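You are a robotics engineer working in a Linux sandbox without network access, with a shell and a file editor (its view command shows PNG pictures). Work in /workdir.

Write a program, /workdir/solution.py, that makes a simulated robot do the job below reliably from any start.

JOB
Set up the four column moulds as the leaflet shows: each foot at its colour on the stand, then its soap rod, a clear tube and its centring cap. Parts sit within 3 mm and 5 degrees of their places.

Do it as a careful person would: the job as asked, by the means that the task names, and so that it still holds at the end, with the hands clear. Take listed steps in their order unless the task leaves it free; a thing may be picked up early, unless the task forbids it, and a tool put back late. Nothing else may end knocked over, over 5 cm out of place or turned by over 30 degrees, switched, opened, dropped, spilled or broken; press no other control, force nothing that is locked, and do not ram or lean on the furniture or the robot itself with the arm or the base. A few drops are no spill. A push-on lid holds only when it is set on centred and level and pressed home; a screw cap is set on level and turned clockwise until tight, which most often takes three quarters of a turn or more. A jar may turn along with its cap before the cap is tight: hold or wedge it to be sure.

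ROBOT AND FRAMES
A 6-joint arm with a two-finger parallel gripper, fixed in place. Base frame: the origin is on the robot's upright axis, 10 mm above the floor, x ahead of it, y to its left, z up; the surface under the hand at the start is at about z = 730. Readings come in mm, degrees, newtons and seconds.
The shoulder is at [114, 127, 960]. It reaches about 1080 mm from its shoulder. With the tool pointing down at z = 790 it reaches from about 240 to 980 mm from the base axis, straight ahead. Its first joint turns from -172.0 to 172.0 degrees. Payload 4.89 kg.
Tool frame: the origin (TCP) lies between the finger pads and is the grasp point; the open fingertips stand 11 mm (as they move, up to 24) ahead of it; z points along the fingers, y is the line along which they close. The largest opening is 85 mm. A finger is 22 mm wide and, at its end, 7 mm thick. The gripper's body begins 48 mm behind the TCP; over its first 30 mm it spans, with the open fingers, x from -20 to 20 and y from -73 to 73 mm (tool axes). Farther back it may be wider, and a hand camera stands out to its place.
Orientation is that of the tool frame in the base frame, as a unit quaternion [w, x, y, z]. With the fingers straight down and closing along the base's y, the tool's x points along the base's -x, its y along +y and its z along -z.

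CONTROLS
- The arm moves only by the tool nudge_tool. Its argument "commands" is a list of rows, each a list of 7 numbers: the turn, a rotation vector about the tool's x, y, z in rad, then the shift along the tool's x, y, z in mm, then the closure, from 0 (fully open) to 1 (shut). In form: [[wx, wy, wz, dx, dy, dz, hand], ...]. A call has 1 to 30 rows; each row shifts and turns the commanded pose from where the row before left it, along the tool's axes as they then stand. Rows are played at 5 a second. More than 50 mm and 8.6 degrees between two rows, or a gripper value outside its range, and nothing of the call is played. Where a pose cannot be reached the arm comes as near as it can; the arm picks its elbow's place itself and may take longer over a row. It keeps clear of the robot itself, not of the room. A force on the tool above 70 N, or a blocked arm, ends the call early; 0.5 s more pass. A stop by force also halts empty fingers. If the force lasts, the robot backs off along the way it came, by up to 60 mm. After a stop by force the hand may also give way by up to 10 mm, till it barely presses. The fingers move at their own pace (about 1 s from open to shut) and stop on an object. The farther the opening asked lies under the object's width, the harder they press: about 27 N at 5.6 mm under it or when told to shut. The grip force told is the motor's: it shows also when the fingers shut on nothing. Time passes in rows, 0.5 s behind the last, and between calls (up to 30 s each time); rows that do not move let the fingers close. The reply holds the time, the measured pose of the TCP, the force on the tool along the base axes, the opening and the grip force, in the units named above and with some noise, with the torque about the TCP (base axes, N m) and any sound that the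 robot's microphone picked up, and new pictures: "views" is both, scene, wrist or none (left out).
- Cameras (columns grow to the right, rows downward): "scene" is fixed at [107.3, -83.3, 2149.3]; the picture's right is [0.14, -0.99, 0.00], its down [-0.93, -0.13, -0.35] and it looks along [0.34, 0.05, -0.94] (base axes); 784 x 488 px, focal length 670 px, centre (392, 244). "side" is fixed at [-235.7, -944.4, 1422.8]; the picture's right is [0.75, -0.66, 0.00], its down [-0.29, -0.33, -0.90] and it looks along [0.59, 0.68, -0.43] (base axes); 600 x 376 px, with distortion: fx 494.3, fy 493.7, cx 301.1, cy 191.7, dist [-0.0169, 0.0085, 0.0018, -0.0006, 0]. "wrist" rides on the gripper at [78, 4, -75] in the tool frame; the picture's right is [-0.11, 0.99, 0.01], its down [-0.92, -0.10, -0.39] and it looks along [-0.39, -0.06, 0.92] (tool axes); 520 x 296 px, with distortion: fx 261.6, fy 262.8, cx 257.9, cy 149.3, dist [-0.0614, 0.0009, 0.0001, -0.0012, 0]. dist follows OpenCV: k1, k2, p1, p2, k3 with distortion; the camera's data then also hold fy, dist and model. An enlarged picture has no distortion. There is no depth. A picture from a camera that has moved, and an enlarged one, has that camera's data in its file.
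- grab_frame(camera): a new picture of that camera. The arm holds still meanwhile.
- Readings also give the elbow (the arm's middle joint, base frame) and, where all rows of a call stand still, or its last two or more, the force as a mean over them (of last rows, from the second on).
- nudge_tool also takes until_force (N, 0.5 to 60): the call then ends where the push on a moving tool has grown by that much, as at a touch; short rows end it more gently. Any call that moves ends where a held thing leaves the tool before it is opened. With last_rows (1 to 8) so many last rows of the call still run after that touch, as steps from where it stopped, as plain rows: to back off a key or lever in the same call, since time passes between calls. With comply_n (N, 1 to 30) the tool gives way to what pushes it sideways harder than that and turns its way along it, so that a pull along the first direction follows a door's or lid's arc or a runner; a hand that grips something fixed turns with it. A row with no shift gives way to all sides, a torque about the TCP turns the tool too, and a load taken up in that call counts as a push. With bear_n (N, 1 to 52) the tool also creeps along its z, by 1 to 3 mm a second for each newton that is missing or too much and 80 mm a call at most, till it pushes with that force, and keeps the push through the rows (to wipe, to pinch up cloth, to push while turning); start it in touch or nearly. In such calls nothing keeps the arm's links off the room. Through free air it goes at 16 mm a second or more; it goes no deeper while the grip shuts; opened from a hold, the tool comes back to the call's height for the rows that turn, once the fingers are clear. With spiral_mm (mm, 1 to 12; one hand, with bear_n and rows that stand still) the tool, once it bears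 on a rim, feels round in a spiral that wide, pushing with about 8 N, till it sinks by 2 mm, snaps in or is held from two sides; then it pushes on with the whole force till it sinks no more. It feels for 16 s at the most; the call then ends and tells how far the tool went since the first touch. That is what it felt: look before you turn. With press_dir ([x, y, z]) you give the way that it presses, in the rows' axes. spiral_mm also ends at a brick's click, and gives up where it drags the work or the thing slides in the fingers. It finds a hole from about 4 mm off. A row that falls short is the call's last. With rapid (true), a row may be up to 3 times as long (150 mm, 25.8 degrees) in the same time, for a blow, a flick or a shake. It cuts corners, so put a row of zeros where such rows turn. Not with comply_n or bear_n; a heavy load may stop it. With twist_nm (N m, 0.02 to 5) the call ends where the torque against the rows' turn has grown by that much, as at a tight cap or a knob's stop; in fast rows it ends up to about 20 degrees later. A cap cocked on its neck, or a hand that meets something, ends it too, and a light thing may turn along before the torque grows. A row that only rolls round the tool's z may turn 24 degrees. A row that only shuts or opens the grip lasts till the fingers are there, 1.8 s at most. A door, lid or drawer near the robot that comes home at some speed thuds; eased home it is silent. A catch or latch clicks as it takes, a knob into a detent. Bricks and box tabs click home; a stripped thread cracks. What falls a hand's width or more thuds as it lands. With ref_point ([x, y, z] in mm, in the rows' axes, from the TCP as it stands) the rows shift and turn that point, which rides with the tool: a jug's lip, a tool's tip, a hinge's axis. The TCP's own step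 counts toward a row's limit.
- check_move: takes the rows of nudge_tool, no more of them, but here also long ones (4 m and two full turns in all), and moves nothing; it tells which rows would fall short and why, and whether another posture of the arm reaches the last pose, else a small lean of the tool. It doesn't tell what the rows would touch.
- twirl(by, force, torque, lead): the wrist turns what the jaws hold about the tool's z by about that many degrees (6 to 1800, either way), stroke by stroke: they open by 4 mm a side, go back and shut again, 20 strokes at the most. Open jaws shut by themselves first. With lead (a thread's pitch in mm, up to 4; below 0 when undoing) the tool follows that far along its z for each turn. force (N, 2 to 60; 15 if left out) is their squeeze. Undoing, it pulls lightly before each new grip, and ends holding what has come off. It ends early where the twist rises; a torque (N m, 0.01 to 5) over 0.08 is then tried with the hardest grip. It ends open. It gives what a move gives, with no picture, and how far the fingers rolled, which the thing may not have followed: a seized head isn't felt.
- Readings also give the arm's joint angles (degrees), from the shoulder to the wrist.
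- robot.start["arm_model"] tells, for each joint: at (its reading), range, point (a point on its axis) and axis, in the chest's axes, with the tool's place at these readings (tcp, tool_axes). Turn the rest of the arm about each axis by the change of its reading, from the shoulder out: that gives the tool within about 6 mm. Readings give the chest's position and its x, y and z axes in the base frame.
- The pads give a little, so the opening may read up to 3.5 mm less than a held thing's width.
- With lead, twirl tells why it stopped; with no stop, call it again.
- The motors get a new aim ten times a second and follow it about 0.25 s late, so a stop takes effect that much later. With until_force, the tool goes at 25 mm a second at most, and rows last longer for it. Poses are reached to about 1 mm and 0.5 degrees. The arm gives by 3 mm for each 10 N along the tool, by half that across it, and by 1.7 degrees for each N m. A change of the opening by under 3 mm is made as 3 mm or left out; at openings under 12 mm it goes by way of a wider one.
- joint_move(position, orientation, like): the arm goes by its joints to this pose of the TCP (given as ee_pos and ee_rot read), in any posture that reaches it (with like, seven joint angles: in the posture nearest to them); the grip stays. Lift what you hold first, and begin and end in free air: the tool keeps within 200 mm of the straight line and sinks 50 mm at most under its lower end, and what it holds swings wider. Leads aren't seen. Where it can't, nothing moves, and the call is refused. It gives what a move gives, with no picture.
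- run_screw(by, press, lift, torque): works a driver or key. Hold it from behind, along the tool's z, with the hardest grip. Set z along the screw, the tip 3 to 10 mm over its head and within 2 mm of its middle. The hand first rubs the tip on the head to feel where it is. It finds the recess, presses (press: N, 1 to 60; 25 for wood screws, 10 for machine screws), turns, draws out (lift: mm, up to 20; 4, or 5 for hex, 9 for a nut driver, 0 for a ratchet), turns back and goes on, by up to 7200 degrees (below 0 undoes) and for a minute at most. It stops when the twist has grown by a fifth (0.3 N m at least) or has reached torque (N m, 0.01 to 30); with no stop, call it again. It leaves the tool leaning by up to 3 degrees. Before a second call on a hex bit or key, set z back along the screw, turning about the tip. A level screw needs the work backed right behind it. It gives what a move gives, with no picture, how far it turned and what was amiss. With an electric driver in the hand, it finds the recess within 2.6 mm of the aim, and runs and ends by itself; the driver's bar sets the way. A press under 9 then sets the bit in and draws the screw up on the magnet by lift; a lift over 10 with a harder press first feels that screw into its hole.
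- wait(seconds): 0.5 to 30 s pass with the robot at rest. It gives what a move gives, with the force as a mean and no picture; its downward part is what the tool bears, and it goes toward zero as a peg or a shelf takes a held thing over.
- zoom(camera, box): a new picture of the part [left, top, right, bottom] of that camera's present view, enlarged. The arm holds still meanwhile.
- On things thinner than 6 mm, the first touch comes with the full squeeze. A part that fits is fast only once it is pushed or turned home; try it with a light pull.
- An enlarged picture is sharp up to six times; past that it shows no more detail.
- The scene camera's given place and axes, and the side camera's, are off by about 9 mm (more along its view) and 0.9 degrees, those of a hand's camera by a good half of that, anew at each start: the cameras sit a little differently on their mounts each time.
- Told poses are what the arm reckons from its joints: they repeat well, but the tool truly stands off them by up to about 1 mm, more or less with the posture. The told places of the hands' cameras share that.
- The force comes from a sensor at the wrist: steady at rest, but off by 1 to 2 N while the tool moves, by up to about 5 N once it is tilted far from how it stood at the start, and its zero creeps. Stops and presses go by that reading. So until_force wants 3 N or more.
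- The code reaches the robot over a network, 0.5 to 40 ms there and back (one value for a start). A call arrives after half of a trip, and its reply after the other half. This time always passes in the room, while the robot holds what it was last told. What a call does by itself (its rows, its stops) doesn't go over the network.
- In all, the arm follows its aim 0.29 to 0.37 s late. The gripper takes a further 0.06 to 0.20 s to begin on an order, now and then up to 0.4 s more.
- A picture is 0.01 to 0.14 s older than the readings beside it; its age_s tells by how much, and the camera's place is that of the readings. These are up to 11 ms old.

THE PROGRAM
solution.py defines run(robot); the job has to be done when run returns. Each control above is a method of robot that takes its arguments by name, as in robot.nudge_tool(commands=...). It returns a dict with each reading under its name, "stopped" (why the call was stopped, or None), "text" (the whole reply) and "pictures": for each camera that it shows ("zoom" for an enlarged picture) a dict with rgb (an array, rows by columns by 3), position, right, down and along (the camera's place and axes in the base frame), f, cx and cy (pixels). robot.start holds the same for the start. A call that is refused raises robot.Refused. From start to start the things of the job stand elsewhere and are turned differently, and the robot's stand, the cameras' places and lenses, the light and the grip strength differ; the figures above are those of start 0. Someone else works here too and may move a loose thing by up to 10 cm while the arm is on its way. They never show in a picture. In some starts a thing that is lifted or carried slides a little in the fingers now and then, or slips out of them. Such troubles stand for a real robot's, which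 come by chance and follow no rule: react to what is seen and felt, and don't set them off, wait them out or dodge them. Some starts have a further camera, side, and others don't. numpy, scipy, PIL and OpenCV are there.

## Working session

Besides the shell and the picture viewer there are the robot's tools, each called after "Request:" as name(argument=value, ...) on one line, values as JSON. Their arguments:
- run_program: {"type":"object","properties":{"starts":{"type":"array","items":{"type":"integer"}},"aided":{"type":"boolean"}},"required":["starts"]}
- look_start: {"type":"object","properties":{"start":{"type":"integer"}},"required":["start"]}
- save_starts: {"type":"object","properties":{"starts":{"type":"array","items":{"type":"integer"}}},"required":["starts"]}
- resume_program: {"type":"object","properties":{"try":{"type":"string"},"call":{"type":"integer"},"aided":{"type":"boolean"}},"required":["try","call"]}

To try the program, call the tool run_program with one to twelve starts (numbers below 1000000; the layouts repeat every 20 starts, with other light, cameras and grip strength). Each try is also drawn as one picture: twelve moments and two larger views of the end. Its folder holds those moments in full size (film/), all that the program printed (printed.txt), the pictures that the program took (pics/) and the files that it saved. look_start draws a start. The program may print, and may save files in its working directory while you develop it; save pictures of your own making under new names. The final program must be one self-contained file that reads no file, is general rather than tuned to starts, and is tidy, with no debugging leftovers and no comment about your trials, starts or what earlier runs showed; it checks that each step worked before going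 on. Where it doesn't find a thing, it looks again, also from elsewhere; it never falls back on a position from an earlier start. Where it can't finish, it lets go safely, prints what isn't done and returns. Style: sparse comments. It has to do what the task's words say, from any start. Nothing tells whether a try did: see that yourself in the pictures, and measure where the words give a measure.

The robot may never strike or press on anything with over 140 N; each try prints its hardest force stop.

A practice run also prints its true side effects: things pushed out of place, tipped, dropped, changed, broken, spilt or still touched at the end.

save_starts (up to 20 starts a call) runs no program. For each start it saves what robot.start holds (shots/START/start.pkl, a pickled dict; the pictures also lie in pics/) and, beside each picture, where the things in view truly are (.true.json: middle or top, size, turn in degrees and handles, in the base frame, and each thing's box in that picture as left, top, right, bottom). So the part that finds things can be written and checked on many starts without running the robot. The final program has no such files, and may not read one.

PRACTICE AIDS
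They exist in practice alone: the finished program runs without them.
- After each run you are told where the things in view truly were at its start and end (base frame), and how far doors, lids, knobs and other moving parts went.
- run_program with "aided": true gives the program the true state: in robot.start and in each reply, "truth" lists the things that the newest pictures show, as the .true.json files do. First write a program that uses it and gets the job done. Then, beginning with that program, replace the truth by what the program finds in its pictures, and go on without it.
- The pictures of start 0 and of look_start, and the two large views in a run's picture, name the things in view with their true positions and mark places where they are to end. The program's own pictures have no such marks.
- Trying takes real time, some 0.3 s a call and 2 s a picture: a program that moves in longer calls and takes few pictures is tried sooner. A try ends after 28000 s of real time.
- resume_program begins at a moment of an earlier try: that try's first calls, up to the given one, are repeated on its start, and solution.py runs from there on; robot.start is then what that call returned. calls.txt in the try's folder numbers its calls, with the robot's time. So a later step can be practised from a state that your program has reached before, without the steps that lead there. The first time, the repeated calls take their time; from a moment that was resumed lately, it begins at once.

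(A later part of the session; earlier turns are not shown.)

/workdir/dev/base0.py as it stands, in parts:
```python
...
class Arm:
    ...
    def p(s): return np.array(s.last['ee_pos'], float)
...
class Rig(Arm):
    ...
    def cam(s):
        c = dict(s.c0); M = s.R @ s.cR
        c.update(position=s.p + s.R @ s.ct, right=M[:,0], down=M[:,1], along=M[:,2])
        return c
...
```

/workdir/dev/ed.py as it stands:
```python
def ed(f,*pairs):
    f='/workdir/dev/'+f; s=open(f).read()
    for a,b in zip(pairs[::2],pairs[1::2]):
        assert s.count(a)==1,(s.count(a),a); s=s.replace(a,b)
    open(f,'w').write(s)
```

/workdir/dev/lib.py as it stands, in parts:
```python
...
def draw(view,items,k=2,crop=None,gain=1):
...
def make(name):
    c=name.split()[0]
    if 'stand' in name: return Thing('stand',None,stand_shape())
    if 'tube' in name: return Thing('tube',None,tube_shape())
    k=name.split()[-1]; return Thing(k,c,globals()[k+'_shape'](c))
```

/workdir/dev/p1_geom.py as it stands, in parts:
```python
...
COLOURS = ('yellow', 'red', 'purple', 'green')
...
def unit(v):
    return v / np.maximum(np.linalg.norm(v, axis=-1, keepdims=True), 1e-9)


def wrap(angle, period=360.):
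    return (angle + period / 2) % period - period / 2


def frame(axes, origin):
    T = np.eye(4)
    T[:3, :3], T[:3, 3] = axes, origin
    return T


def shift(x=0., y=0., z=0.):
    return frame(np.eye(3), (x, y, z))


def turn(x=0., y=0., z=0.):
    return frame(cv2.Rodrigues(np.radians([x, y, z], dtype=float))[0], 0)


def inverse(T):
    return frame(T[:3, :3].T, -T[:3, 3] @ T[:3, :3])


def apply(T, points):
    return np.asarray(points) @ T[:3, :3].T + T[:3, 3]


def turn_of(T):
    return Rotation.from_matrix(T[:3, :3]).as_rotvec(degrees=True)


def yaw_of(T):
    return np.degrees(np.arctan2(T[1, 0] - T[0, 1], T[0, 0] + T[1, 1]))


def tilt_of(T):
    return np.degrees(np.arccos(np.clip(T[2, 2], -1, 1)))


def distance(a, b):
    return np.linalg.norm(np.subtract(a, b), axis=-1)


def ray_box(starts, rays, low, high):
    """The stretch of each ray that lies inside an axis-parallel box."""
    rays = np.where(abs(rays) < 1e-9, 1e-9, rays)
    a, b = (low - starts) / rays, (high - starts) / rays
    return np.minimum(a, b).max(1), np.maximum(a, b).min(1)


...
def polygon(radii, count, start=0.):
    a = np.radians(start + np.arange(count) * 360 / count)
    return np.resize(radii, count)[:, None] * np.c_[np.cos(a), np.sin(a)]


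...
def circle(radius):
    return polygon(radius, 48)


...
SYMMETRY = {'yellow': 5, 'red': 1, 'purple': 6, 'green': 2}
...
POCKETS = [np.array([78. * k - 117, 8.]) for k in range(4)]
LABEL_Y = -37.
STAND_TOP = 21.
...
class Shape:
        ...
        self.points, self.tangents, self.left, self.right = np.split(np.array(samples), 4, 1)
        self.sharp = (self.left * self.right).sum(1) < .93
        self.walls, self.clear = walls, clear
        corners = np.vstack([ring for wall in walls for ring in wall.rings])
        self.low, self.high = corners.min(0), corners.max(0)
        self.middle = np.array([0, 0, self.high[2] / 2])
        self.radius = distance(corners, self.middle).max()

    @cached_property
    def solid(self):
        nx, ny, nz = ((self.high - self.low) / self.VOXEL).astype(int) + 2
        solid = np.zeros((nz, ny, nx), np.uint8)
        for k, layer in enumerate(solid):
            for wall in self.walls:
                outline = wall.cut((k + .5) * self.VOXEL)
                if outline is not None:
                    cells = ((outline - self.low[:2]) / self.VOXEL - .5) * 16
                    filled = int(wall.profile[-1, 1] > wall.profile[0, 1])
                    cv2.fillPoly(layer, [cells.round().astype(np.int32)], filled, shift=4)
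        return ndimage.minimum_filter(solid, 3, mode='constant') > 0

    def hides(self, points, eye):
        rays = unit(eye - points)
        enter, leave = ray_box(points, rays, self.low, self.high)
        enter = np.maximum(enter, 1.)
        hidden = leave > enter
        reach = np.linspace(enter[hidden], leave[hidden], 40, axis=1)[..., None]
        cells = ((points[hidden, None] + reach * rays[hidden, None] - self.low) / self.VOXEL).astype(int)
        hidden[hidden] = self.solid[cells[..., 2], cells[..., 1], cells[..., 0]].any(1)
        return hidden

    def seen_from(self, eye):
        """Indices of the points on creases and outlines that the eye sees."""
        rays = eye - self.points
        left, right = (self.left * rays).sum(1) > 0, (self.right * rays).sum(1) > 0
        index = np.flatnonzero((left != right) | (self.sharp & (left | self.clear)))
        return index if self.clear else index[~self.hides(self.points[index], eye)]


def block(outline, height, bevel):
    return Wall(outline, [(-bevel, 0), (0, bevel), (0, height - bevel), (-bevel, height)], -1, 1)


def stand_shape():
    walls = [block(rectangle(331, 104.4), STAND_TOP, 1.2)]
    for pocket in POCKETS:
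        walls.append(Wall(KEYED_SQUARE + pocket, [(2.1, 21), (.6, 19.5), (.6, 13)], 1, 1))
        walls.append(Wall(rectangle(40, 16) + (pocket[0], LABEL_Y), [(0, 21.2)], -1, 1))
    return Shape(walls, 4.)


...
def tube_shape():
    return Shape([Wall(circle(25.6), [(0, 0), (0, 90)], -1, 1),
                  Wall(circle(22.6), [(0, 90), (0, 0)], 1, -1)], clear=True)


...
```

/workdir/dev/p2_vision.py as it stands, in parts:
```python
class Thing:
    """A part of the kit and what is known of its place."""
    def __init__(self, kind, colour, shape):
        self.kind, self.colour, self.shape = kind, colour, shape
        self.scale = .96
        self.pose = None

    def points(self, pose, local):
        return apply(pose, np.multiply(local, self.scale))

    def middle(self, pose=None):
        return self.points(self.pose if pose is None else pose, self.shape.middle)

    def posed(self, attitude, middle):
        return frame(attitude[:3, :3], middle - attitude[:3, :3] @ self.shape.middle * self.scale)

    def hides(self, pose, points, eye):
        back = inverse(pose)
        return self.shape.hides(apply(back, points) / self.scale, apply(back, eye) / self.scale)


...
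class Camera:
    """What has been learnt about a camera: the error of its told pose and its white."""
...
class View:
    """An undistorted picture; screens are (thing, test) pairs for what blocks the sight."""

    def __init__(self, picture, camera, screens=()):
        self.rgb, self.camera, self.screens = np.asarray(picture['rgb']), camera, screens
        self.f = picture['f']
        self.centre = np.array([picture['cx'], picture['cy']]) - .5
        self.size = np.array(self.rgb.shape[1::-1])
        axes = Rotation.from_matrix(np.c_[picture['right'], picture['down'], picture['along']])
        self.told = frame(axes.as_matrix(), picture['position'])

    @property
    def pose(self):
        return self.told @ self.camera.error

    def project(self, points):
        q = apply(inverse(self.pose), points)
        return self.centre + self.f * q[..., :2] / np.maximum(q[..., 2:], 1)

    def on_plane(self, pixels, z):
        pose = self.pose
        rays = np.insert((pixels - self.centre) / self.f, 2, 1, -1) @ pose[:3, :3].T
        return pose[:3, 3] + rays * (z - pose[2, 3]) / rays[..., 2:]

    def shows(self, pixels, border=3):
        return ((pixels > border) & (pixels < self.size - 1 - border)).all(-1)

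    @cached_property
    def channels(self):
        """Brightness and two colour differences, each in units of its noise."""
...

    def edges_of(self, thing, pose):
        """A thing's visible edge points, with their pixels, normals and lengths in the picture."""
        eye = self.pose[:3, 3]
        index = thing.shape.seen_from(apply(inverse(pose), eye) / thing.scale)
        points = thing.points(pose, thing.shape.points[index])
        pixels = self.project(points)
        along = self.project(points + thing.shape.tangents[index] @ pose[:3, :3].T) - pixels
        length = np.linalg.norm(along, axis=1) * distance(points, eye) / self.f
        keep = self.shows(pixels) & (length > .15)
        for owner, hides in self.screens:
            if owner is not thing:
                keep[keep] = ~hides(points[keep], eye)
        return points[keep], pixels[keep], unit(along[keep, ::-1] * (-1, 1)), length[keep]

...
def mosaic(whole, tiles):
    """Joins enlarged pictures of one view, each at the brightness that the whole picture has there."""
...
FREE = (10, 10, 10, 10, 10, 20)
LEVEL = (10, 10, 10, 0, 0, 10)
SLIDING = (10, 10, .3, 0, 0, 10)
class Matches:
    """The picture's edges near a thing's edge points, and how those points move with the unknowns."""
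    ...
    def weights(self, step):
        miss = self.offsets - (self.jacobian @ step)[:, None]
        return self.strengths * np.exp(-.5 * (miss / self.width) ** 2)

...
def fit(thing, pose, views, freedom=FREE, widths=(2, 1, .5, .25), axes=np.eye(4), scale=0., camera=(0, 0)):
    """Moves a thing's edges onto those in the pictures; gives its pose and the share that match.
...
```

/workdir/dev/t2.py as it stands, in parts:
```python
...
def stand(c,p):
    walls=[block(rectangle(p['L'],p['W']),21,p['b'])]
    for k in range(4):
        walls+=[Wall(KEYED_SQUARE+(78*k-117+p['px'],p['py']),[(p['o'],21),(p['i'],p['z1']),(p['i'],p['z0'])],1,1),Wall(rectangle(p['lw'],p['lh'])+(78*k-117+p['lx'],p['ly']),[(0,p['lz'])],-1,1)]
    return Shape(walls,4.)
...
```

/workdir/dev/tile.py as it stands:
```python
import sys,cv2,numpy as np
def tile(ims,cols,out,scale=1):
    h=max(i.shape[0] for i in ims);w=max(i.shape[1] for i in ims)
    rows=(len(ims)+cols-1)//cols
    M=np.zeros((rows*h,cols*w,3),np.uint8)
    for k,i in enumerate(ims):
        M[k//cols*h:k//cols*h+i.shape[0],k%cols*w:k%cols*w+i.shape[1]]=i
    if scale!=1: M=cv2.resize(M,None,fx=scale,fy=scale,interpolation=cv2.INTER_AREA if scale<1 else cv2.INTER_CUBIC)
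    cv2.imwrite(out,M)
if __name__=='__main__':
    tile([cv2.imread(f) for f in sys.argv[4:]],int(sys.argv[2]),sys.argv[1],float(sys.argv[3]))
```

View /workdir/my/a.png

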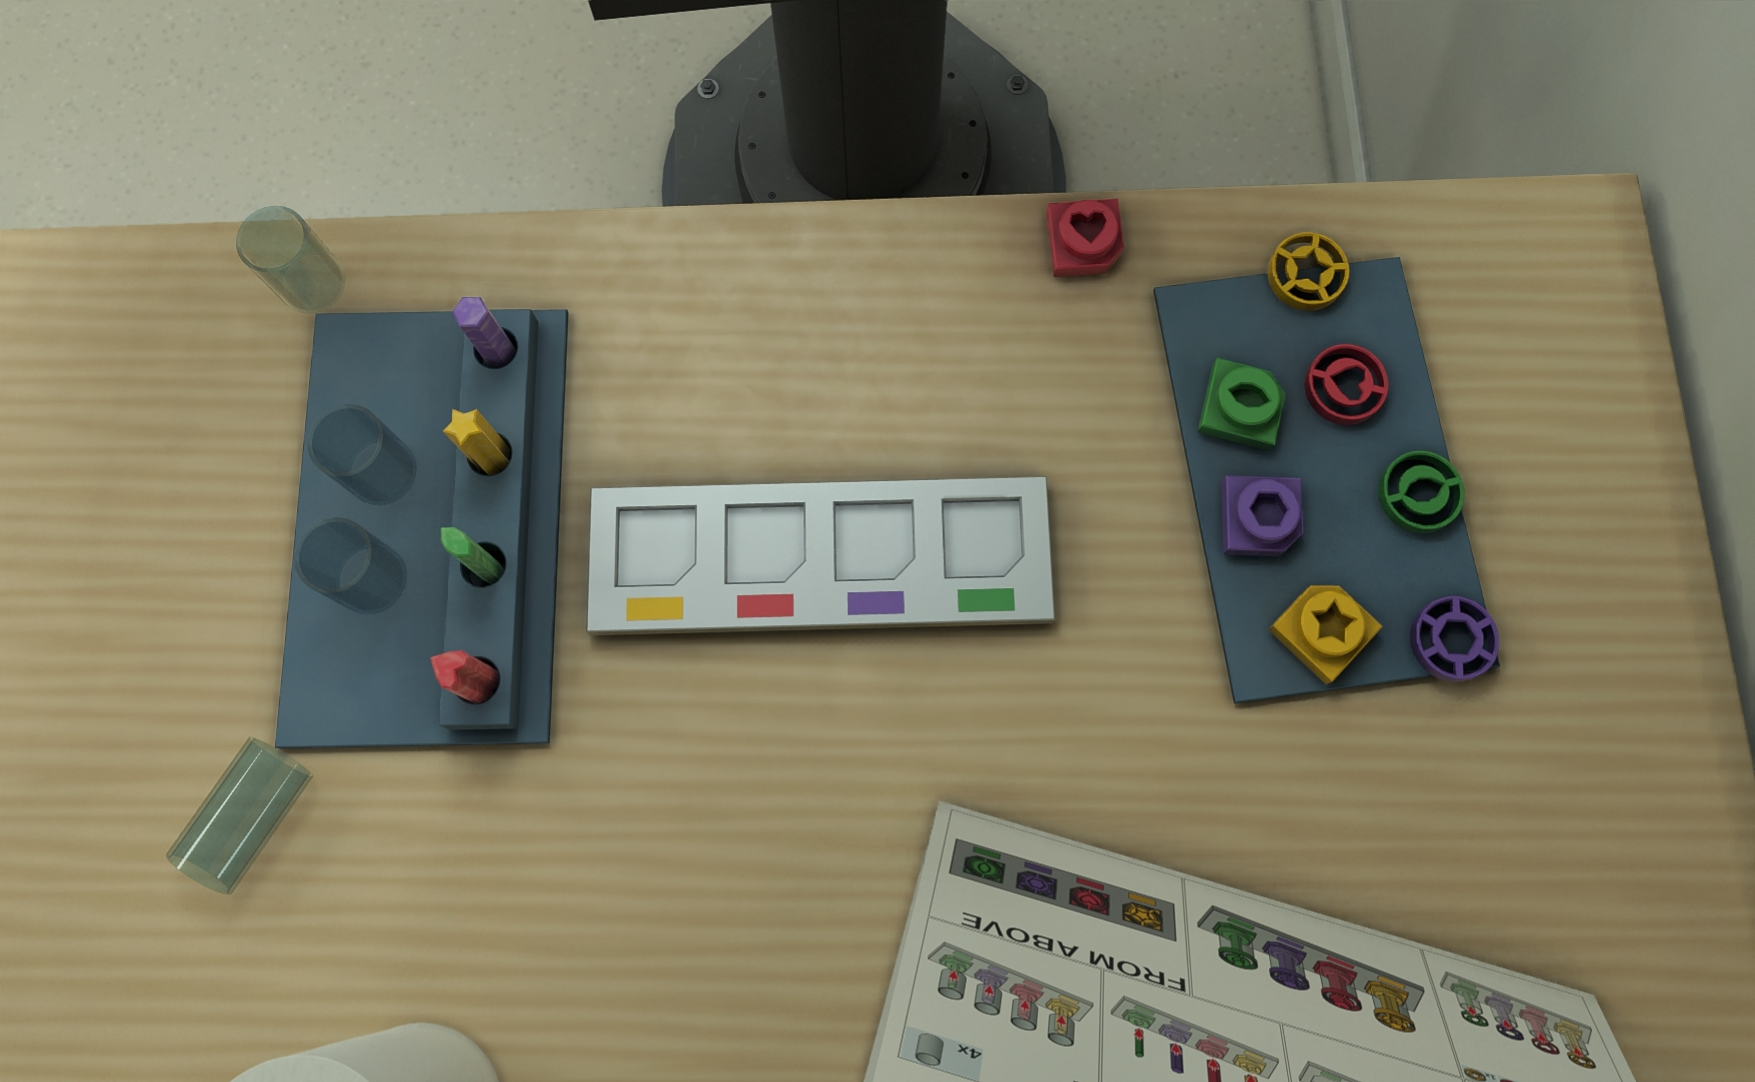

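```bash
cd /workdir/dev && python3 - <<'E'
from ed import ed
ed('p1_geom.py','''    def hides(self, points, eye):
        rays''','''    @cached_property
    def body(self):
        cells = np.argwhere(self.solid)[:, ::-1]
        return self.low + (np.random.default_rng(0).choice(cells, 80) + .5) * self.VOXEL

    def hides(self, points, eye):
        rays''')
ed('p2_vision.py','''    def hides(self, pose, points, eye):''','''    def outline(self, pose=None):
        return self.points(self.pose if pose is None else pose, self.shape.points[::3])

    def rolls(self, step):
        """Turns about its axis that can be told apart."""
        period = {'foot': 360, 'tube': step}.get(self.kind) or 360 / SYMMETRY[self.colour]
        return [turn(z=a) for a in np.linspace(0, period, int(np.ceil(period / step)), endpoint=False)]

    def toppled(self):
        """The attitudes in which it rests when it is not upright."""
        sides = [turn(x=90) @ roll for roll in self.rolls(90 if self.kind == 'foot' else 36)]
        flipped = [turn(y=180) @ roll for roll in self.rolls(15) if self.kind in ('foot', 'cap')]
        return flipped + [turn(z=yaw) @ side for side in sides
                          for yaw in range(0, 360 if flipped else 180, 15 if flipped else 9)]

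    def hides(self, pose, points, eye):''',
'''    def edges_of(self, thing, pose):''','''    @cached_property
    def chroma(self):
        light = np.log(cv2.GaussianBlur(self.rgb.astype(np.float32), (0, 0), 1) / np.float32(self.camera.white) + 3)
        return light[..., ::2] - light[..., 1:2]

    @cached_property
    def masks(self):
        red, blue = np.moveaxis(self.chroma, 2, 0)
        return {'yellow': (red > 0) & (blue < -.62),
                'red': (red > .45) & (blue > -.35) & (blue < .6 * red),
                'purple': (red > .1) & (blue > .17) & (blue > .6 * red),
                'green': (red < -.18) & (blue < -.22)}

    @cached_property
    def edge_maps(self):
        """For eight directions, how plainly an edge crosses that direction near each pixel."""
        dx, dy = (cv2.Sobel(self.channels, -1, k, 1 - k, scale=.25) for k in (1, 0))
        xx, xy, yy = (cv2.GaussianBlur(product.sum(2), (0, 0), .8) for product in (dx * dx, dx * dy, dy * dy))
        maps = []
        for c, s in np.float32(polygon(1, 16)[:8]):
            across = c * c * xx + 2 * c * s * xy + s * s * yy
            strength = across / (across + 6 * (xx + yy - across) + 16 + .1 * cv2.dilate(across, np.ones((7, 7))))
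            maps.append(cv2.GaussianBlur(cv2.dilate(strength, np.ones((3, 3))), (0, 0), .8))
        return np.array(maps)

    def reduced(self, f):
        k = min(1., f / self.f)
        right, down, along, position = self.told[:3].T
        cx, cy = (self.centre + .5) * k
        return View(dict(rgb=cv2.resize(self.rgb, None, fx=k, fy=k, interpolation=cv2.INTER_AREA), f=self.f * k,
                         cx=cx, cy=cy, right=right, down=down, along=along, position=position),
                    self.camera, self.screens)

    def sees(self, thing, points):
        seen = self.shows(self.project(points))
        for owner, hides in self.screens:
            if owner is not thing:
                seen[seen] = ~hides(points[seen], self.pose[:3, 3])
        return seen

    def colour_probes(self, thing, pose):
        """Pixels on a thing, and pixels just around it."""
        points = thing.points(pose, thing.shape.body)
        outline, ways = self.project(thing.outline(pose)), polygon(1, 24)
        margin = 4 * self.f / distance(pose[:3, 3], self.pose[:3, 3])
        around = outline[(outline @ ways.T).argmax(0)] + margin * ways
        return self.project(points[self.sees(thing, points)]), around[self.shows(around)]

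    def edges_of(self, thing, pose):''',
'''        keep = self.shows(pixels) & (length > .15)
        for owner, hides in self.screens:
            if owner is not thing:
                keep[keep] = ~hides(points[keep], eye)
''','''        keep = self.sees(thing, points) & (length > .15)
''')
E
cat > p3_find.py <<'E'


# ---------------------------------------------------------------- finding things

def sample(image, pixels, offsets=np.zeros((1, 2)), layers=0):
    """An image's values at the pixels, one row for each offset."""
    height, width = image.shape[-2:]
    pixels, offsets = (np.round(p).astype(int) @ (1, width) for p in (pixels, offsets))
    return image.take(offsets[:, None] + pixels + layers * height * width, mode='clip')


def colour_match(thing, pose, view, offsets=np.zeros((1, 2))):
    if thing.colour is None:
        return np.ones(len(offsets))
    on, around = (sample(view.masks[thing.colour], pixels, offsets).sum(1) / (len(pixels) + 1)
                  for pixels in view.colour_probes(thing, pose))
    return on * (1 - .6 * around)


def search(thing, view, attitudes, level, wanted, count):
    """The likeliest poses of a thing that rests on the level, among the wanted places."""
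    view = view.reduced(distance(view.on_plane(view.size / 2, level), view.pose[:3, 3]) / 1.2)
    grid = np.mgrid[:view.size[0]:2, :view.size[1]:2].reshape(2, -1).T
    if thing.colour:
        grid = grid[sample(cv2.blur(np.float32(view.masks[thing.colour]), (35, 35)), grid)[0] > .2]
    cells = grid // int(min(40, view.f / (5 if thing.kind in ('foot', 'cap') else 10))) @ (1, 1000)
    found = []
    for attitude in attitudes:
        z = level - thing.outline(thing.posed(attitude, np.zeros(3)))[:, 2].min()
        allowed = wanted(view.on_plane(grid, z))
        for cell in np.unique(cells[allowed]):
            spots = grid[allowed & (cells == cell)]
            anchor = spots.mean(0).round()
            pose = thing.posed(attitude, view.on_plane(anchor, z))
            _, pixels, normals, length = view.edges_of(thing, pose)
            layers = np.round(np.arctan2(normals[:, 1], normals[:, 0]) * 8 / np.pi).astype(int) % 8
            scores = sample(view.edge_maps, pixels, spots - anchor, layers) @ length / (length.sum() + 60)
            scores *= colour_match(thing, pose, view, spots - anchor)
            found.append((scores.max(), thing.posed(attitude, view.on_plane(spots[scores.argmax()], z))))
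    chosen = []
    for score, pose in sorted(found, key=lambda item: -item[0]):
        if sum(distance(thing.middle(pose), thing.middle(other)) < 30 for other in chosen) < count / 2:
            chosen.append(pose)
            DEBUG.append(score)  #D
        if len(chosen) == count:
            break
    return chosen


def best_fit(thing, poses, views, freedom=FREE):
    """Fits a thing from several guesses; gives the best pose and how well edges and colour match."""
    fits = [fit(thing, pose, views, freedom, widths) for pose in poses for widths in ((3, 1.5, .8, .4), (1, .5, .4))]
    rated = [(pose, share * np.mean([colour_match(thing, pose, view) for view in views])) for pose, share in fits]
    return max(rated, key=lambda item: item[1], default=(None, 0.))


def label_colours(stand, pose, view):
    """For each pocket, the share of its label that shows each colour."""
    patch = np.mgrid[-15:16:5, -4:5:4, 0:1].reshape(3, -1).T
    labels = [view.project(stand.points(pose, patch + (x, LABEL_Y, STAND_TOP))) for x, _ in POCKETS]
    return np.array([[(sample(view.masks[c], pixels) * view.shows(pixels)).mean() for c in COLOURS]
                     for pixels in labels])


def search_stand(stand, view, level):
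    """Tries pairs of coloured patches as two of the labels; gives the best pose, size and match."""
    patches = []
    for colour in COLOURS:
        _, _, stats, centres = cv2.connectedComponentsWithStats(np.uint8(view.masks[colour]))
        places = view.on_plane(centres, level + STAND_TOP)
        areas = stats[:, 4] * (distance(places, view.pose[:3, 3]) / view.f) ** 2
        patches += list(places[(areas > 250) & (areas < 1200)])
    guesses = []
    for (a, b), (i, j) in itertools.product(itertools.permutations(patches, 2), itertools.combinations(range(4), 2)):
        trial = Thing('stand', None, stand.shape)
        trial.scale = distance(a, b) / distance(POCKETS[i], POCKETS[j])
        if .82 < trial.scale < 1.15:
            pose = shift(*a) @ turn(z=np.degrees(np.arctan2(*(b - a)[1::-1])))
            trial.pose = pose @ shift(*-trial.scale * np.array([POCKETS[i][0], LABEL_Y, STAND_TOP]))
            guesses.append((label_colours(trial, trial.pose, view).max(0).mean(), trial))
    best = None, stand.scale, 0.
    for labelled, trial in sorted(guesses, key=lambda item: -item[0])[:24]:
        pose, share = fit(trial, trial.pose, [view], SLIDING, (3, 2, 1, .6), scale=2)
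        if share * labelled > best[2]:
            best = pose, trial.scale, share * labelled
    return best
DEBUG = []  #D
E
cat > t7.py <<'E'
from lib import *
TH=[make(f'{c} {k}') for k in ('foot','rod','cap') for c in COLOURS]; tube=make('tube'); st=make('stand')
def setup(i):
    d=pickle.load(open(f'/workdir/dev/sv/{i}.pkl','rb')); cam=Camera(); v=View(d['m'],cam); t=[t for t in d['T'] if 'stand' in t['name']][0]
    t0=time.time(); Q,sc,s=search_stand(st,v,740); 
    st.scale=t['size'][0]/331; P=st.posed(turn(z=t['yaw']),np.array(t['centre']))
    print(i,'stand',round(s,2),(Q-P)[:3,3],round(yaw_of(Q)-t['yaw'],1),round(sc/st.scale,3),round(time.time()-t0,1))
    Q,_=fit(st,Q,[v],(20,20,40,0,0,2),(4,2,1,.5))
    cam.error=inverse(v.told)@P@inverse(Q)@v.told
    w=np.median(np.array([sample(v.rgb[...,k].copy(),v.project(st.points(P,[(x,44,21) for x in range(-150,150,5)])))[0] for k in range(3)]),1); cam.white=w/w[1]
    for th in TH+[tube]: th.scale=st.scale
    return d,View(d['m'],cam),P[2,3]
area=lambda p:(p[:,0]>250)&(p[:,0]<960)&(abs(p[:,1])<650)
if __name__=='__main__':
  for i in (8,2,10,4,7,16,18,3):
    d,v,z=setup(i); t0=time.time(); T={t['name']:t for t in d['T']}
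    for th in TH:
        DEBUG.clear(); C=search(th,v,th.rolls(15),z+6,area,6); P,s=best_fit(th,C,[v],(10,10,3,4,4,20))
        t=[t for n,t in T.items() if n.startswith(th.colour) and n.endswith(th.kind)]
        e=distance(th.middle(P),t[0]['centre']) if t else -1; ey=wrap(yaw_of(P)-t[0]['yaw'],360 if th.kind=='foot' else 360/SYMMETRY[th.colour]) if t else 0
        P2,s2=best_fit(th,[c for c in C if distance(th.middle(c),th.middle(P))>30],[v],(10,10,3,4,4,20))
        print(f' {th.colour[0]}{th.kind} {s:.2f}/{s2:.2f} e{e:.0f} {ey:.0f}',end='')
    print('\n  ',round(time.time()-t0,1),end=' ');t0=time.time()
    DEBUG.clear(); C=search(tube,v,tube.rolls(15),z+6,area,12); X=np.array([t['centre'] for n,t in T.items() if 'tube' in n])
    for c,q in zip(C,DEBUG):
        P,s=best_fit(tube,[c],[v],(10,10,3,4,4,0)); print(f'{q:.2f}/{s:.2f}:{distance(X,tube.middle(P)).min():.0f}',end=' ')
    print(round(time.time()-t0,1))
E
python3 t7.py
```

```text
8 stand 0.57 [26.05  1.83 -4.61] 0.5 1.01 1.1
 yfoot 0.45/0.09 e1 0 rfoot 0.44/0.12 e2 -0 pfoot 0.46/0.12 e1 -0 gfoot 0.39/0.10 e1 -0 yrod 0.40/0.16 e5 -0 rrod 0.42/0.16 e5 0 prod 0.40/0.19 e5 -1 grod 0.37/0.21 e6 -0 ycap 0.55/0.16 e4 0 rcap 0.50/0.19 e2 0 pcap 0.48/0.15 e8 0 gcap 0.57/0.19 e-1 0
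   10.4 0.60/0.39:650 0.59/0.58:1 0.56/0.28:720 0.54/0.28:721 0.53/0.30:613 0.53/0.58:103 0.53/0.30:717 0.52/0.22:613 0.50/0.51:267 0.50/0.53:198 0.46/0.18:580 0.45/0.18:668 0.7
2 stand 0.66 [15.49 -1.58  9.38] -0.8 0.988 0.9
 yfoot 0.41/0.14 e4 -0 rfoot 0.46/0.16 e6 -0 pfoot 0.47/0.13 e2 0 gfoot 0.47/0.14 e1 -0 yrod 0.37/0.17 e5 -1 rrod 0.29/0.10 e6 -1 prod 0.40/0.17 e6 -0 grod 0.35/0.15 e6 -1 ycap 0.46/0.16 e3 -0 rcap 0.49/0.19 e3 -1 pcap 0.46/0.17 e3 0 gcap 0.53/0.16 e-1 0
   9.1 0.63/0.61:240 0.63/0.60:170 0.60/0.51:371 0.45/0.18:700 0.45/0.24:766 0.44/0.20:700 0.44/0.60:170 0.44/0.16:665 0.43/0.19:774 0.42/0.22:686 0.42/0.19:781 0.42/0.21:438 0.8
10 stand 0.61 [-8.99 -7.11 -2.  ] 1.2 0.995 1.1
 yfoot 0.44/0.10 e2 -1 rfoot 0.43/0.13 e3 -0 pfoot 0.51/0.14 e3 -1 gfoot 0.51/0.14 e2 -1 yrod 0.35/0.12 e4 -1 rrod 0.43/0.14 e4 -2 prod 0.39/0.26 e4 -1 grod 0.37/0.27 e4 -0 ycap 0.47/0.16 e4 0 rcap 0.52/0.18 e5 -0 pcap 0.48/0.16 e4 0 gcap 0.56/0.18 e-1 0
   9.9 0.61/0.66:79 0.58/0.61:237 0.58/0.65:2 0.57/0.62:150 0.50/0.65:2 0.46/0.24:643 0.45/0.23:546 0.45/0.18:694 0.44/0.18:554 0.43/0.26:660 0.43/0.22:583 0.43/0.20:554 0.8
4 stand 0.55 [-28.24 -10.04  11.81] 0.2 0.972 1.0
 yfoot 0.50/0.13 e4 1 rfoot 0.47/0.14 e5 1 pfoot 0.52/0.14 e3 1 gfoot 0.52/0.14 e3 0 yrod 0.35/0.11 e6 -0 rrod 0.40/0.14 e8 1 prod 0.38/0.11 e5 -1 grod 0.42/0.09 e6 1 ycap 0.46/0.17 e6 1 rcap 0.47/0.15 e6 0 pcap 0.45/0.18 e6 1 gcap 0.52/0.17 e-1 0
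   8.9 0.63/0.59:5 0.63/0.65:349 0.62/0.59:5 0.61/0.64:276 0.60/0.60:419 0.58/0.60:419 0.57/0.59:5 0.54/0.59:5 0.47/0.24:798 0.43/0.14:401 0.43/0.16:398 0.41/0.19:699 0.9
7 stand 0.55 [-3.26 -8.69  3.11] 0.6 0.998 0.9
 yfoot 0.46/0.11 e1 -0 rfoot 0.40/0.15 e3 -1 pfoot 0.53/0.12 e8 -1 gfoot 0.46/0.11 e2 0 yrod 0.40/0.14 e4 -1 rrod 0.43/0.11 e6 -1 prod 0.45/0.15 e5 -1 grod 0.39/0.07 e6 0 ycap 0.46/0.16 e5 -0 rcap 0.50/0.19 e3 1 pcap 0.47/0.17 e4 -1 gcap 0.49/0.16 e-1 0
   9.3 0.66/0.52:6 0.64/0.52:6 0.57/0.53:280 0.56/0.47:181 0.45/0.19:635 0.44/0.20:625 0.44/0.52:6 0.43/0.22:738 0.43/0.21:738 0.43/0.23:636 0.42/0.21:672 0.42/0.22:612 0.7
16 stand 0.58 [ 7.56 -0.43 11.58] 0.2 0.988 0.9
 yfoot 0.47/0.11 e2 -0 rfoot 0.44/0.14 e2 -0 pfoot 0.55/0.14 e8 -0 gfoot 0.52/0.13 e1 -0 yrod 0.41/0.12 e5 -1 rrod 0.47/0.14 e7 2 prod 0.45/0.17 e5 -1 grod 0.41/0.24 e6 -0 ycap 0.47/0.17 e1 -1 rcap 0.51/0.16 e3 1 pcap 0.47/0.16 e3 0 gcap 0.54/0.16 e-1 0
   8.4 0.61/0.55:5 0.57/0.49:434 0.55/0.49:300 0.55/0.53:361 0.53/0.49:434 0.48/0.20:675 0.47/0.17:593 0.45/0.25:782 0.44/0.21:671 0.43/0.21:603 0.43/0.21:618 0.42/0.18:420 0.7
18 stand 0.61 [-9.76 11.07 -4.49] -0.0 0.981 0.9
 yfoot 0.40/0.11 e2 -0 rfoot 0.41/0.11 e3 -0 pfoot 0.39/0.12 e7 -0 gfoot 0.47/0.10 e3 -0 yrod 0.34/0.18 e4 -1 rrod 0.37/0.18 e5 -128 prod 0.40/0.17 e5 -1 grod 0.37/0.14 e5 5 ycap 0.45/0.18 e3 -1 rcap 0.51/0.20 e2 -1 pcap 0.46/0.15 e3 -0 gcap 0.57/0.19 e-1 0
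   8.8 0.64/0.31:620 0.62/0.59:85 0.62/0.53:191 0.61/0.55:3 0.57/0.33:547 0.57/0.31:620 0.57/0.24:555 0.55/0.26:637 0.54/0.23:634 0.51/0.21:478 0.51/0.34:134 0.51/0.34:134 0.8
3 stand 0.55 [ 8.01  5.9  -4.92] 1.1 1.003 1.0
 yfoot 0.39/0.10 e3 -0 rfoot 0.42/0.10 e2 0 pfoot 0.48/0.13 e8 -0 gfoot 0.45/0.10 e3 -0 yrod 0.39/0.13 e4 -1 rrod 0.38/0.15 e5 -2 prod 0.44/0.17 e6 -1 grod 0.46/0.17 e7 0 ycap 0.44/0.17 e2 -0 rcap 0.52/0.21 e2 -0 pcap 0.47/0.14 e2 0 gcap 0.57/0.19 e-1 0
   9.7 0.62/0.31:718 0.59/0.37:646 0.58/0.46:68 0.57/0.31:719 0.55/0.45:139 0.53/0.41:3 0.52/0.34:249 0.51/0.33:724 0.48/0.20:634 0.47/0.23:724 0.41/0.24:775 0.40/0.16:695 0.8
```

```bash
cd /workdir/dev && cat > t8.py <<'E'
from t7 import *
ims=[]
for i in (3,18,8):
    d,v,z=setup(i); C=search(tube,v,tube.rolls(15),z+6,area,12); seen=[]
    for c in C:
        P,s=best_fit(tube,[c],[v],(10,10,3,4,4,0))
        if len(seen)<6 and all(distance(P[:3,3],q)>20 for q in seen):
            seen.append(P[:3,3]); im=draw(v,[(tube,P)],1.5,(260,260)); cv2.putText(im,f'{s:.2f}',(5,20),0,.7,(0,0,255),2); ims.append(im)
tile(ims,6,'/workdir/my/a.png')
E
python3 t8.py
```

```text
3 stand 0.55 [ 8.01  5.9  -4.92] 1.1 1.003 1.1
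18 stand 0.61 [-9.76 11.07 -4.49] -0.0 0.981 0.9
8 stand 0.57 [26.05  1.83 -4.61] 0.5 1.01 1.0
```

View /workdir/my/a.png

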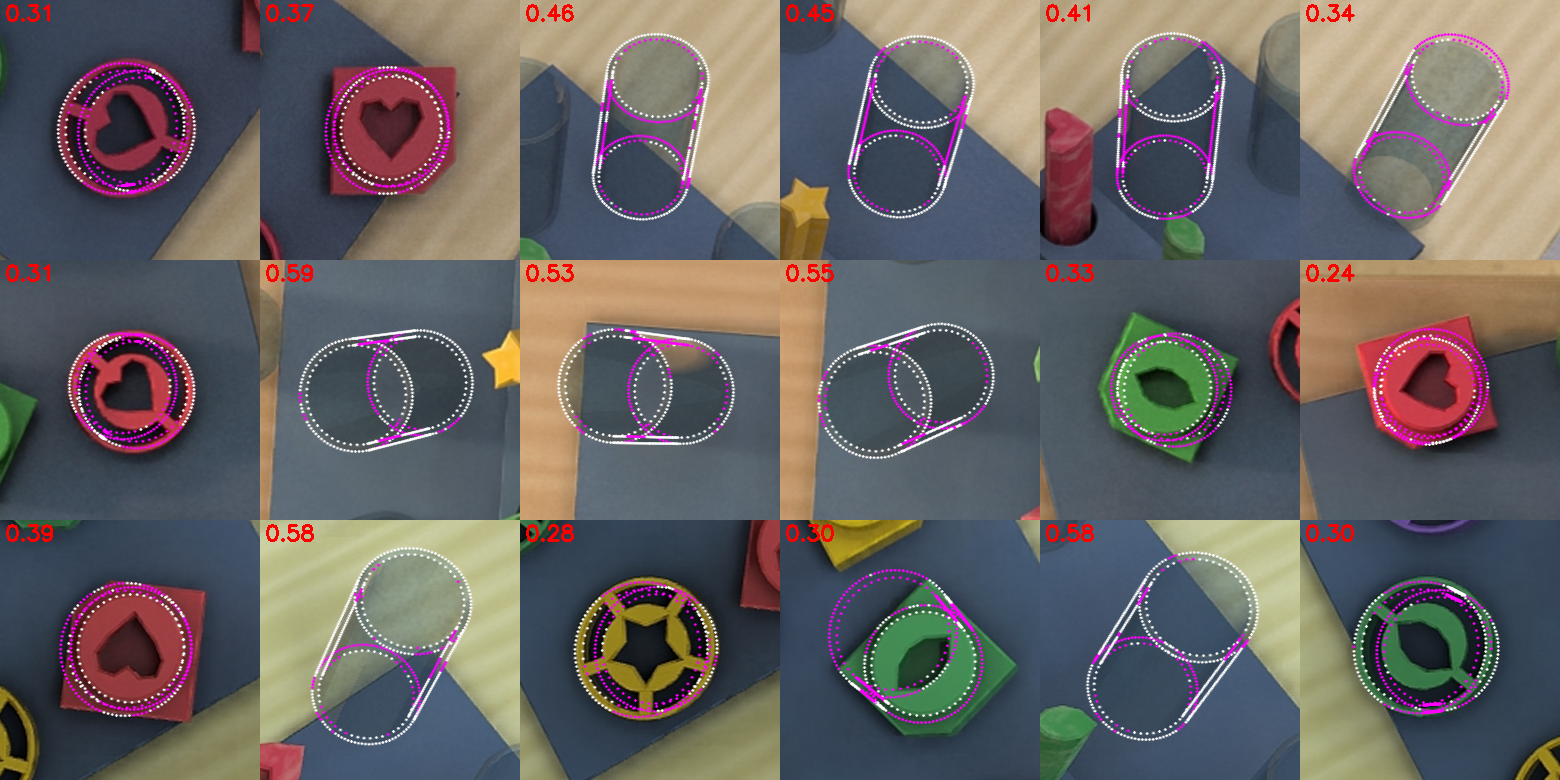

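```bash
cd /workdir/dev && python3 - <<'E'
from ed import ed
ed('p2_vision.py','''    def hides(self, pose, points, eye):
        back = inverse(pose)
''','''    def hides(self, points, eye):
        if self.pose is None or self.shape.clear:
            return np.zeros(len(points), bool)
        back = inverse(self.pose)
''','''        for owner, hides in self.screens:
            if owner is not thing:
                seen[seen] = ~hides(points[seen], self.pose[:3, 3])''','''        for screen in self.screens:
            if screen is not thing:
                seen[seen] = ~screen.hides(points[seen], self.pose[:3, 3])''',
'"""An undistorted picture; screens are (thing, test) pairs for what blocks the sight."""','"""An undistorted picture; screens are the things that may block the sight."""',
'''        self.pose = None

''','''        self.pose = None
        self.column = None

    def __str__(self):
        return f'{self.colour} {self.kind}' if self.colour else self.kind

''',
'''    def rolls(self, step):
        """Turns about its axis that can be told apart."""
        period = {'foot': 360, 'tube': step}.get(self.kind) or 360 / SYMMETRY[self.colour]
        return [turn(z=a) for a in np.linspace(0, period, int(np.ceil(period / step)), endpoint=False)]
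''','''    @property
    def period(self):
        """The smallest turn about its axis after which it looks the same."""
        return {'foot': 360, 'tube': 15}.get(self.kind) or 360 // SYMMETRY[self.colour]

    def rolls(self, step):
        return [turn(z=a) for a in np.linspace(0, self.period, -(-self.period // step), endpoint=False)]

    def flipped(self, pose):
        return self.posed(pose @ turn(y=180), self.middle(pose))
''')
E
cat > p4_arm.py <<'E'


# ---------------------------------------------------------------- the arm

SHOULDER = np.array([60., 0., 960.])
FULL_OPENING = 85.


class Mishap(Exception):
    """A step did not go as planned."""


def fingertip(width):
    return np.sqrt(57 ** 2 - (width / 2 - 5.5) ** 2) - 32.6


def lean_of(tool):
    return 180 - tilt_of(tool)


class Posture:
    """The arm's first and last joint, its stretch and its wrist for a pose of the tool."""

    def __init__(self, tool):
        wrist = apply(tool, (0, 0, -242)) - SHOULDER
        radius = np.hypot(*wrist[:2])
        self.swing = np.degrees(np.arctan2(wrist[1], wrist[0]) - np.arcsin(min(1, 134 / radius)))
        ahead, aside = turn(z=self.swing)[:3, :2].T
        back = unit(np.cross(aside, tool[:3, 2]))
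        self.roll = -np.degrees(np.arctan2(back @ tool[:3, 1], back @ tool[:3, 0]))
        knuckle = wrist + 100 * back
        self.stretch = np.hypot(knuckle @ ahead, knuckle[2])
        self.joints = SHOULDER + [wrist, knuckle, knuckle - 70 * aside, knuckle - 140 * aside]
        self.possible = radius > 190 and 170 < self.stretch < 806 and abs(self.roll) < 165


def pointing_down(place, roll):
    tool = shift(*place) @ turn(y=180)
    return tool @ turn(z=roll - Posture(tool).roll)


def within_reach(tool):
    while Posture(tool).stretch > 808:
        tool = shift(*2 * unit(SHOULDER - tool[:3, 3]) * (1, 1, 0)) @ tool
    return tool


def path(start, end, step):
    """Poses along a straight line, turning the way that the last joint allows."""
    def split(tool):
        axis = np.cross(-UP, tool[:3, 2])
        lean = unit(axis) * np.degrees(np.arctan2(np.linalg.norm(axis), -tool[2, 2]))
        return np.r_[tool[:3, 3], lean, Posture(tool).roll]

    def joined(values):
        tool = shift(*values[:3]) @ turn(*values[3:6]) @ turn(y=180)
        return tool @ turn(z=values[6] - Posture(tool).roll)

    a, b = split(start), split(end)
    for count in itertools.count(int(max(distance(a[:3], b[:3]) / step, abs(a[6] - b[6]) / 30)) + 1):
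        poses = [joined(values) for values in np.linspace(a, b, count + 1)]
        if all(np.linalg.norm(turn_of(inverse(p) @ q)) < 8.3 for p, q in zip(poses, poses[1:])):
            return poses[1:]


class Hand:
    """The gripper and its camera as boxes, with the fingers anywhere between two widths."""

    def __init__(self, tool, width, opened):
        tip, inner, outer = fingertip(width), width / 2, opened / 2
        finger = np.array([[(-12, inner, tip - 38), (12, outer + 7, tip)],
                           [(-12, inner, tip - 45), (12, outer + 14, tip - 6)],
                           [(-20, inner, -55), (20, outer + 31, tip - 42)]])
        body = [[(-20, -73, -100), (20, 73, -48)], [(-38, -38, -200), (38, 38, -70)],
                [(-55, -25, -125), (-30, 25, -85)], [(30, -26, -120), (106, 30, -72)]]
        self.tool, self.boxes = tool, np.sort(np.vstack([finger, finger * (1, -1, 1), body]), axis=1)

    def hides(self, points, eye):
        points, eye = apply(inverse(self.tool), points), apply(inverse(self.tool), eye)
        spans = [ray_box(points, eye - points, low - .5, high + .5) for low, high in self.boxes[:6]]
        return np.any([leave > np.maximum(enter, 0) for enter, leave in spans], axis=0)

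    def gaps(self, points):
        """The distance from each box, and from each wrist joint, to the nearest of the points."""
        local = apply(inverse(self.tool), points)[:, None]
        boxes = distance(local, local.clip(self.boxes[:, 0], self.boxes[:, 1]))
        return np.c_[boxes, distance(points[:, None], Posture(self.tool).joints) - 65].min(0, initial=200)

    def lowest(self):
        """The heights of the lowest points of the fingers and of all the rest."""
        heights = self.tool[2, 3] + (self.boxes * self.tool[2, :3]).min(1).sum(1)
        return heights[:6].min(), min(heights[6:].min(), Posture(self.tool).joints[:, 2].min() - 65)


class Arm:
    """Moves the tool to poses, and keeps track of the part that it holds."""

    def __init__(self, robot):
        self.robot, self.state = robot, robot.start
        self.aim = self.tool
        self.opening = FULL_OPENING
        self.held = self.hold = None

    @property
    def tool(self):
        return frame(Rotation.from_quat(np.roll(self.state['ee_rot'], -1)).as_matrix(), self.state['ee_pos'])

    @property
    def width(self):
        return self.state['gripper_width']

    def send(self, poses, **options):
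        steps = [inverse(a) @ b for a, b in zip([self.aim] + poses, poses)]
        rows = [np.r_[np.radians(turn_of(s)), s[:3, 3], 1 - self.opening / FULL_OPENING] for s in steps]
        self.state = self.robot.nudge_tool(commands=np.round(rows, 6).tolist(), **options)
        stopped, tool = self.state['stopped'], self.tool
        if stopped: log('   stop', stopped[:110], self.state['ee_pos'], self.state['wrist_force'], self.width)  #D
        self.aim = poses[-1]
        miss = inverse(self.aim) @ tool
        astray = np.linalg.norm(miss[:3, 3]) > 4 or np.linalg.norm(turn_of(miss)) > 2
        if astray and not options: log('   astray', miss[:3, 3], turn_of(miss), self.state['text'][:200])  #D
        if options and np.linalg.norm(turn_of(miss)) < 2:
            self.aim = frame(self.aim[:3, :3], (tool if stopped or astray else self.aim)[:3, 3])
        elif stopped or astray:
            self.aim = tool
        elif np.array_equal(poses[-1], poses[max(-2, -len(poses))]):
            self.aim = self.aim @ shift(*miss[:3, 3] / 5) @ turn(*turn_of(miss) / 5)
        if self.held:
            self.held.pose = tool @ self.hold
            if self.width < 10:
                part, self.held = self.held, None
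                raise Mishap(f'the {part} left the fingers')
        if stopped and not options:
            raise Mishap(stopped)
        return bool(stopped)

    def move(self, *goals, step=40., **options):
        """Goes through the goals in straight lines; tells whether a touch ended the move."""
        poses = [pose for a, b in zip((self.aim, *goals), goals) for pose in path(a, b, step)]
        poses += poses[-1:]
        return any(self.send(poses[i:i + 30], **options) for i in range(0, len(poses), 30))

    def open_to(self, width):
        self.opening = min(width, FULL_OPENING)
        self.send([self.aim] * 3)

    def take(self, part):
        self.held, self.hold = part, inverse(self.tool) @ part.pose

    def release(self):
        self.held = None
        self.open_to(self.width + RELEASE_GAP)

    def tool_for(self, pose):
        return pose @ inverse(self.hold)


# ---------------------------------------------------------------- choosing a grasp

APPROACH_GAP = 17.
RELEASE_GAP = 10.
MAX_LEAN = 62.


def pinches(part):
    """Yields (pose in the part, width, lowest z for the fingers, cost) of the ways to pinch a part."""
    if part.kind == 'foot':
        belts = [(circle(22), 29, 20, 0), (KEYED_SQUARE, 15, None, 4)]
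    else:
        outline = part.shape.walls[0].outline
        belts = [(outline, 10 if part.kind == 'cap' else part.shape.high[2] - 14, None, 0)]
    for outline, height, floor, cost in belts:
        spans = outline @ np.roll(polygon(1, 360), -90, 0).T * part.scale
        widths, centres = np.ptp(spans, axis=0), (spans.max(0) + spans.min(0)) / 2
        round_part = np.ptp(widths) < .5
        flats = (widths < np.roll(widths, 1)) & (widths <= np.roll(widths, -1)) & ~round_part
        for angle in range(360):
            if widths[angle] < 62 and (flats[angle] or angle % 15 == 0 and outline is not KEYED_SQUARE):
                yield (turn(z=angle) @ shift(0, centres[angle], height * part.scale), widths[angle],
                       floor and floor * part.scale, cost + 6 * (not (flats[angle] or round_part)))


def deepest_bite(pinch, width, floors):
    """How far the fingertips may pass a pinch, given (part's pose, height of the floor) pairs."""
    bite = 14.
    for pose, floor in floors:
        x, y, z, height = (pose @ pinch)[2]
        bite = min(bite, (height - floor - 2 - 11 * abs(x) - (width / 2 + 7) * abs(y)) / max(-z, .01))
    return bite


class Grasp:
    """A way to take a part from its pose to a goal; tool is the tool's pose in the part."""

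    def __init__(self, pose, goal, tool, width):
        self.pose, self.goal, self.tool, self.width = pose, goal, tool, width


def plan_grasp(part, goals_for, crowding, failed):
    """The cheapest grasp that works both where the part lies and at one of its goals.

    goals_for(pose, tool) gives the goals with the floor's height there; crowding(hand) the cost of a
    hand's nearness to things; failed holds the tool poses of grasps that did not work.
    """
    ground = part.outline()[:, 2].min()
    poses = [part.pose] + [part.flipped(part.pose)] * (part.kind in ('rod', 'tube'))
    options = []
    for pose, (pinch, width, floor, cost), pitch in itertools.product(poses, pinches(part), range(0, 360, 15)):
        pinch = pinch @ turn(y=pitch)
        tool = pose @ pinch
        if lean_of(tool) < MAX_LEAN:
            cost += lean_of(tool) / 15 + lean_of(pinch) / 8 + 15 * abs(tool[2, 1]) * (tilt_of(pose) > 45)
            cost += sum(4 * (tool[:3, 1] @ other[:3, 1]) ** 4 + (tool[:3, 0] @ other[:3, 0] > .8) for other in failed)
            options.append((cost, pose, pinch, width, [(pose, ground)] + [(np.eye(4), floor)] * bool(floor)))

    def cost_at(tool, width, gap):
        if not all(Posture(shift(z=z) @ tool).possible for z in (0, 130)):
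            return np.inf
        return crowding(Hand(tool, width, width + gap)) + abs(Posture(tool).roll) / 400

    best, lowest = None, np.inf
    for cost, pose, pinch, width, floors in sorted(options, key=lambda option: option[0]):
        if cost > lowest:
            break
        goals, floor = goals_for(pose, pose @ pinch)
        if not goals or lean_of(goals[0] @ pinch) > MAX_LEAN:
            continue
        bite = deepest_bite(pinch, width, floors + [(goals[0], floor)])
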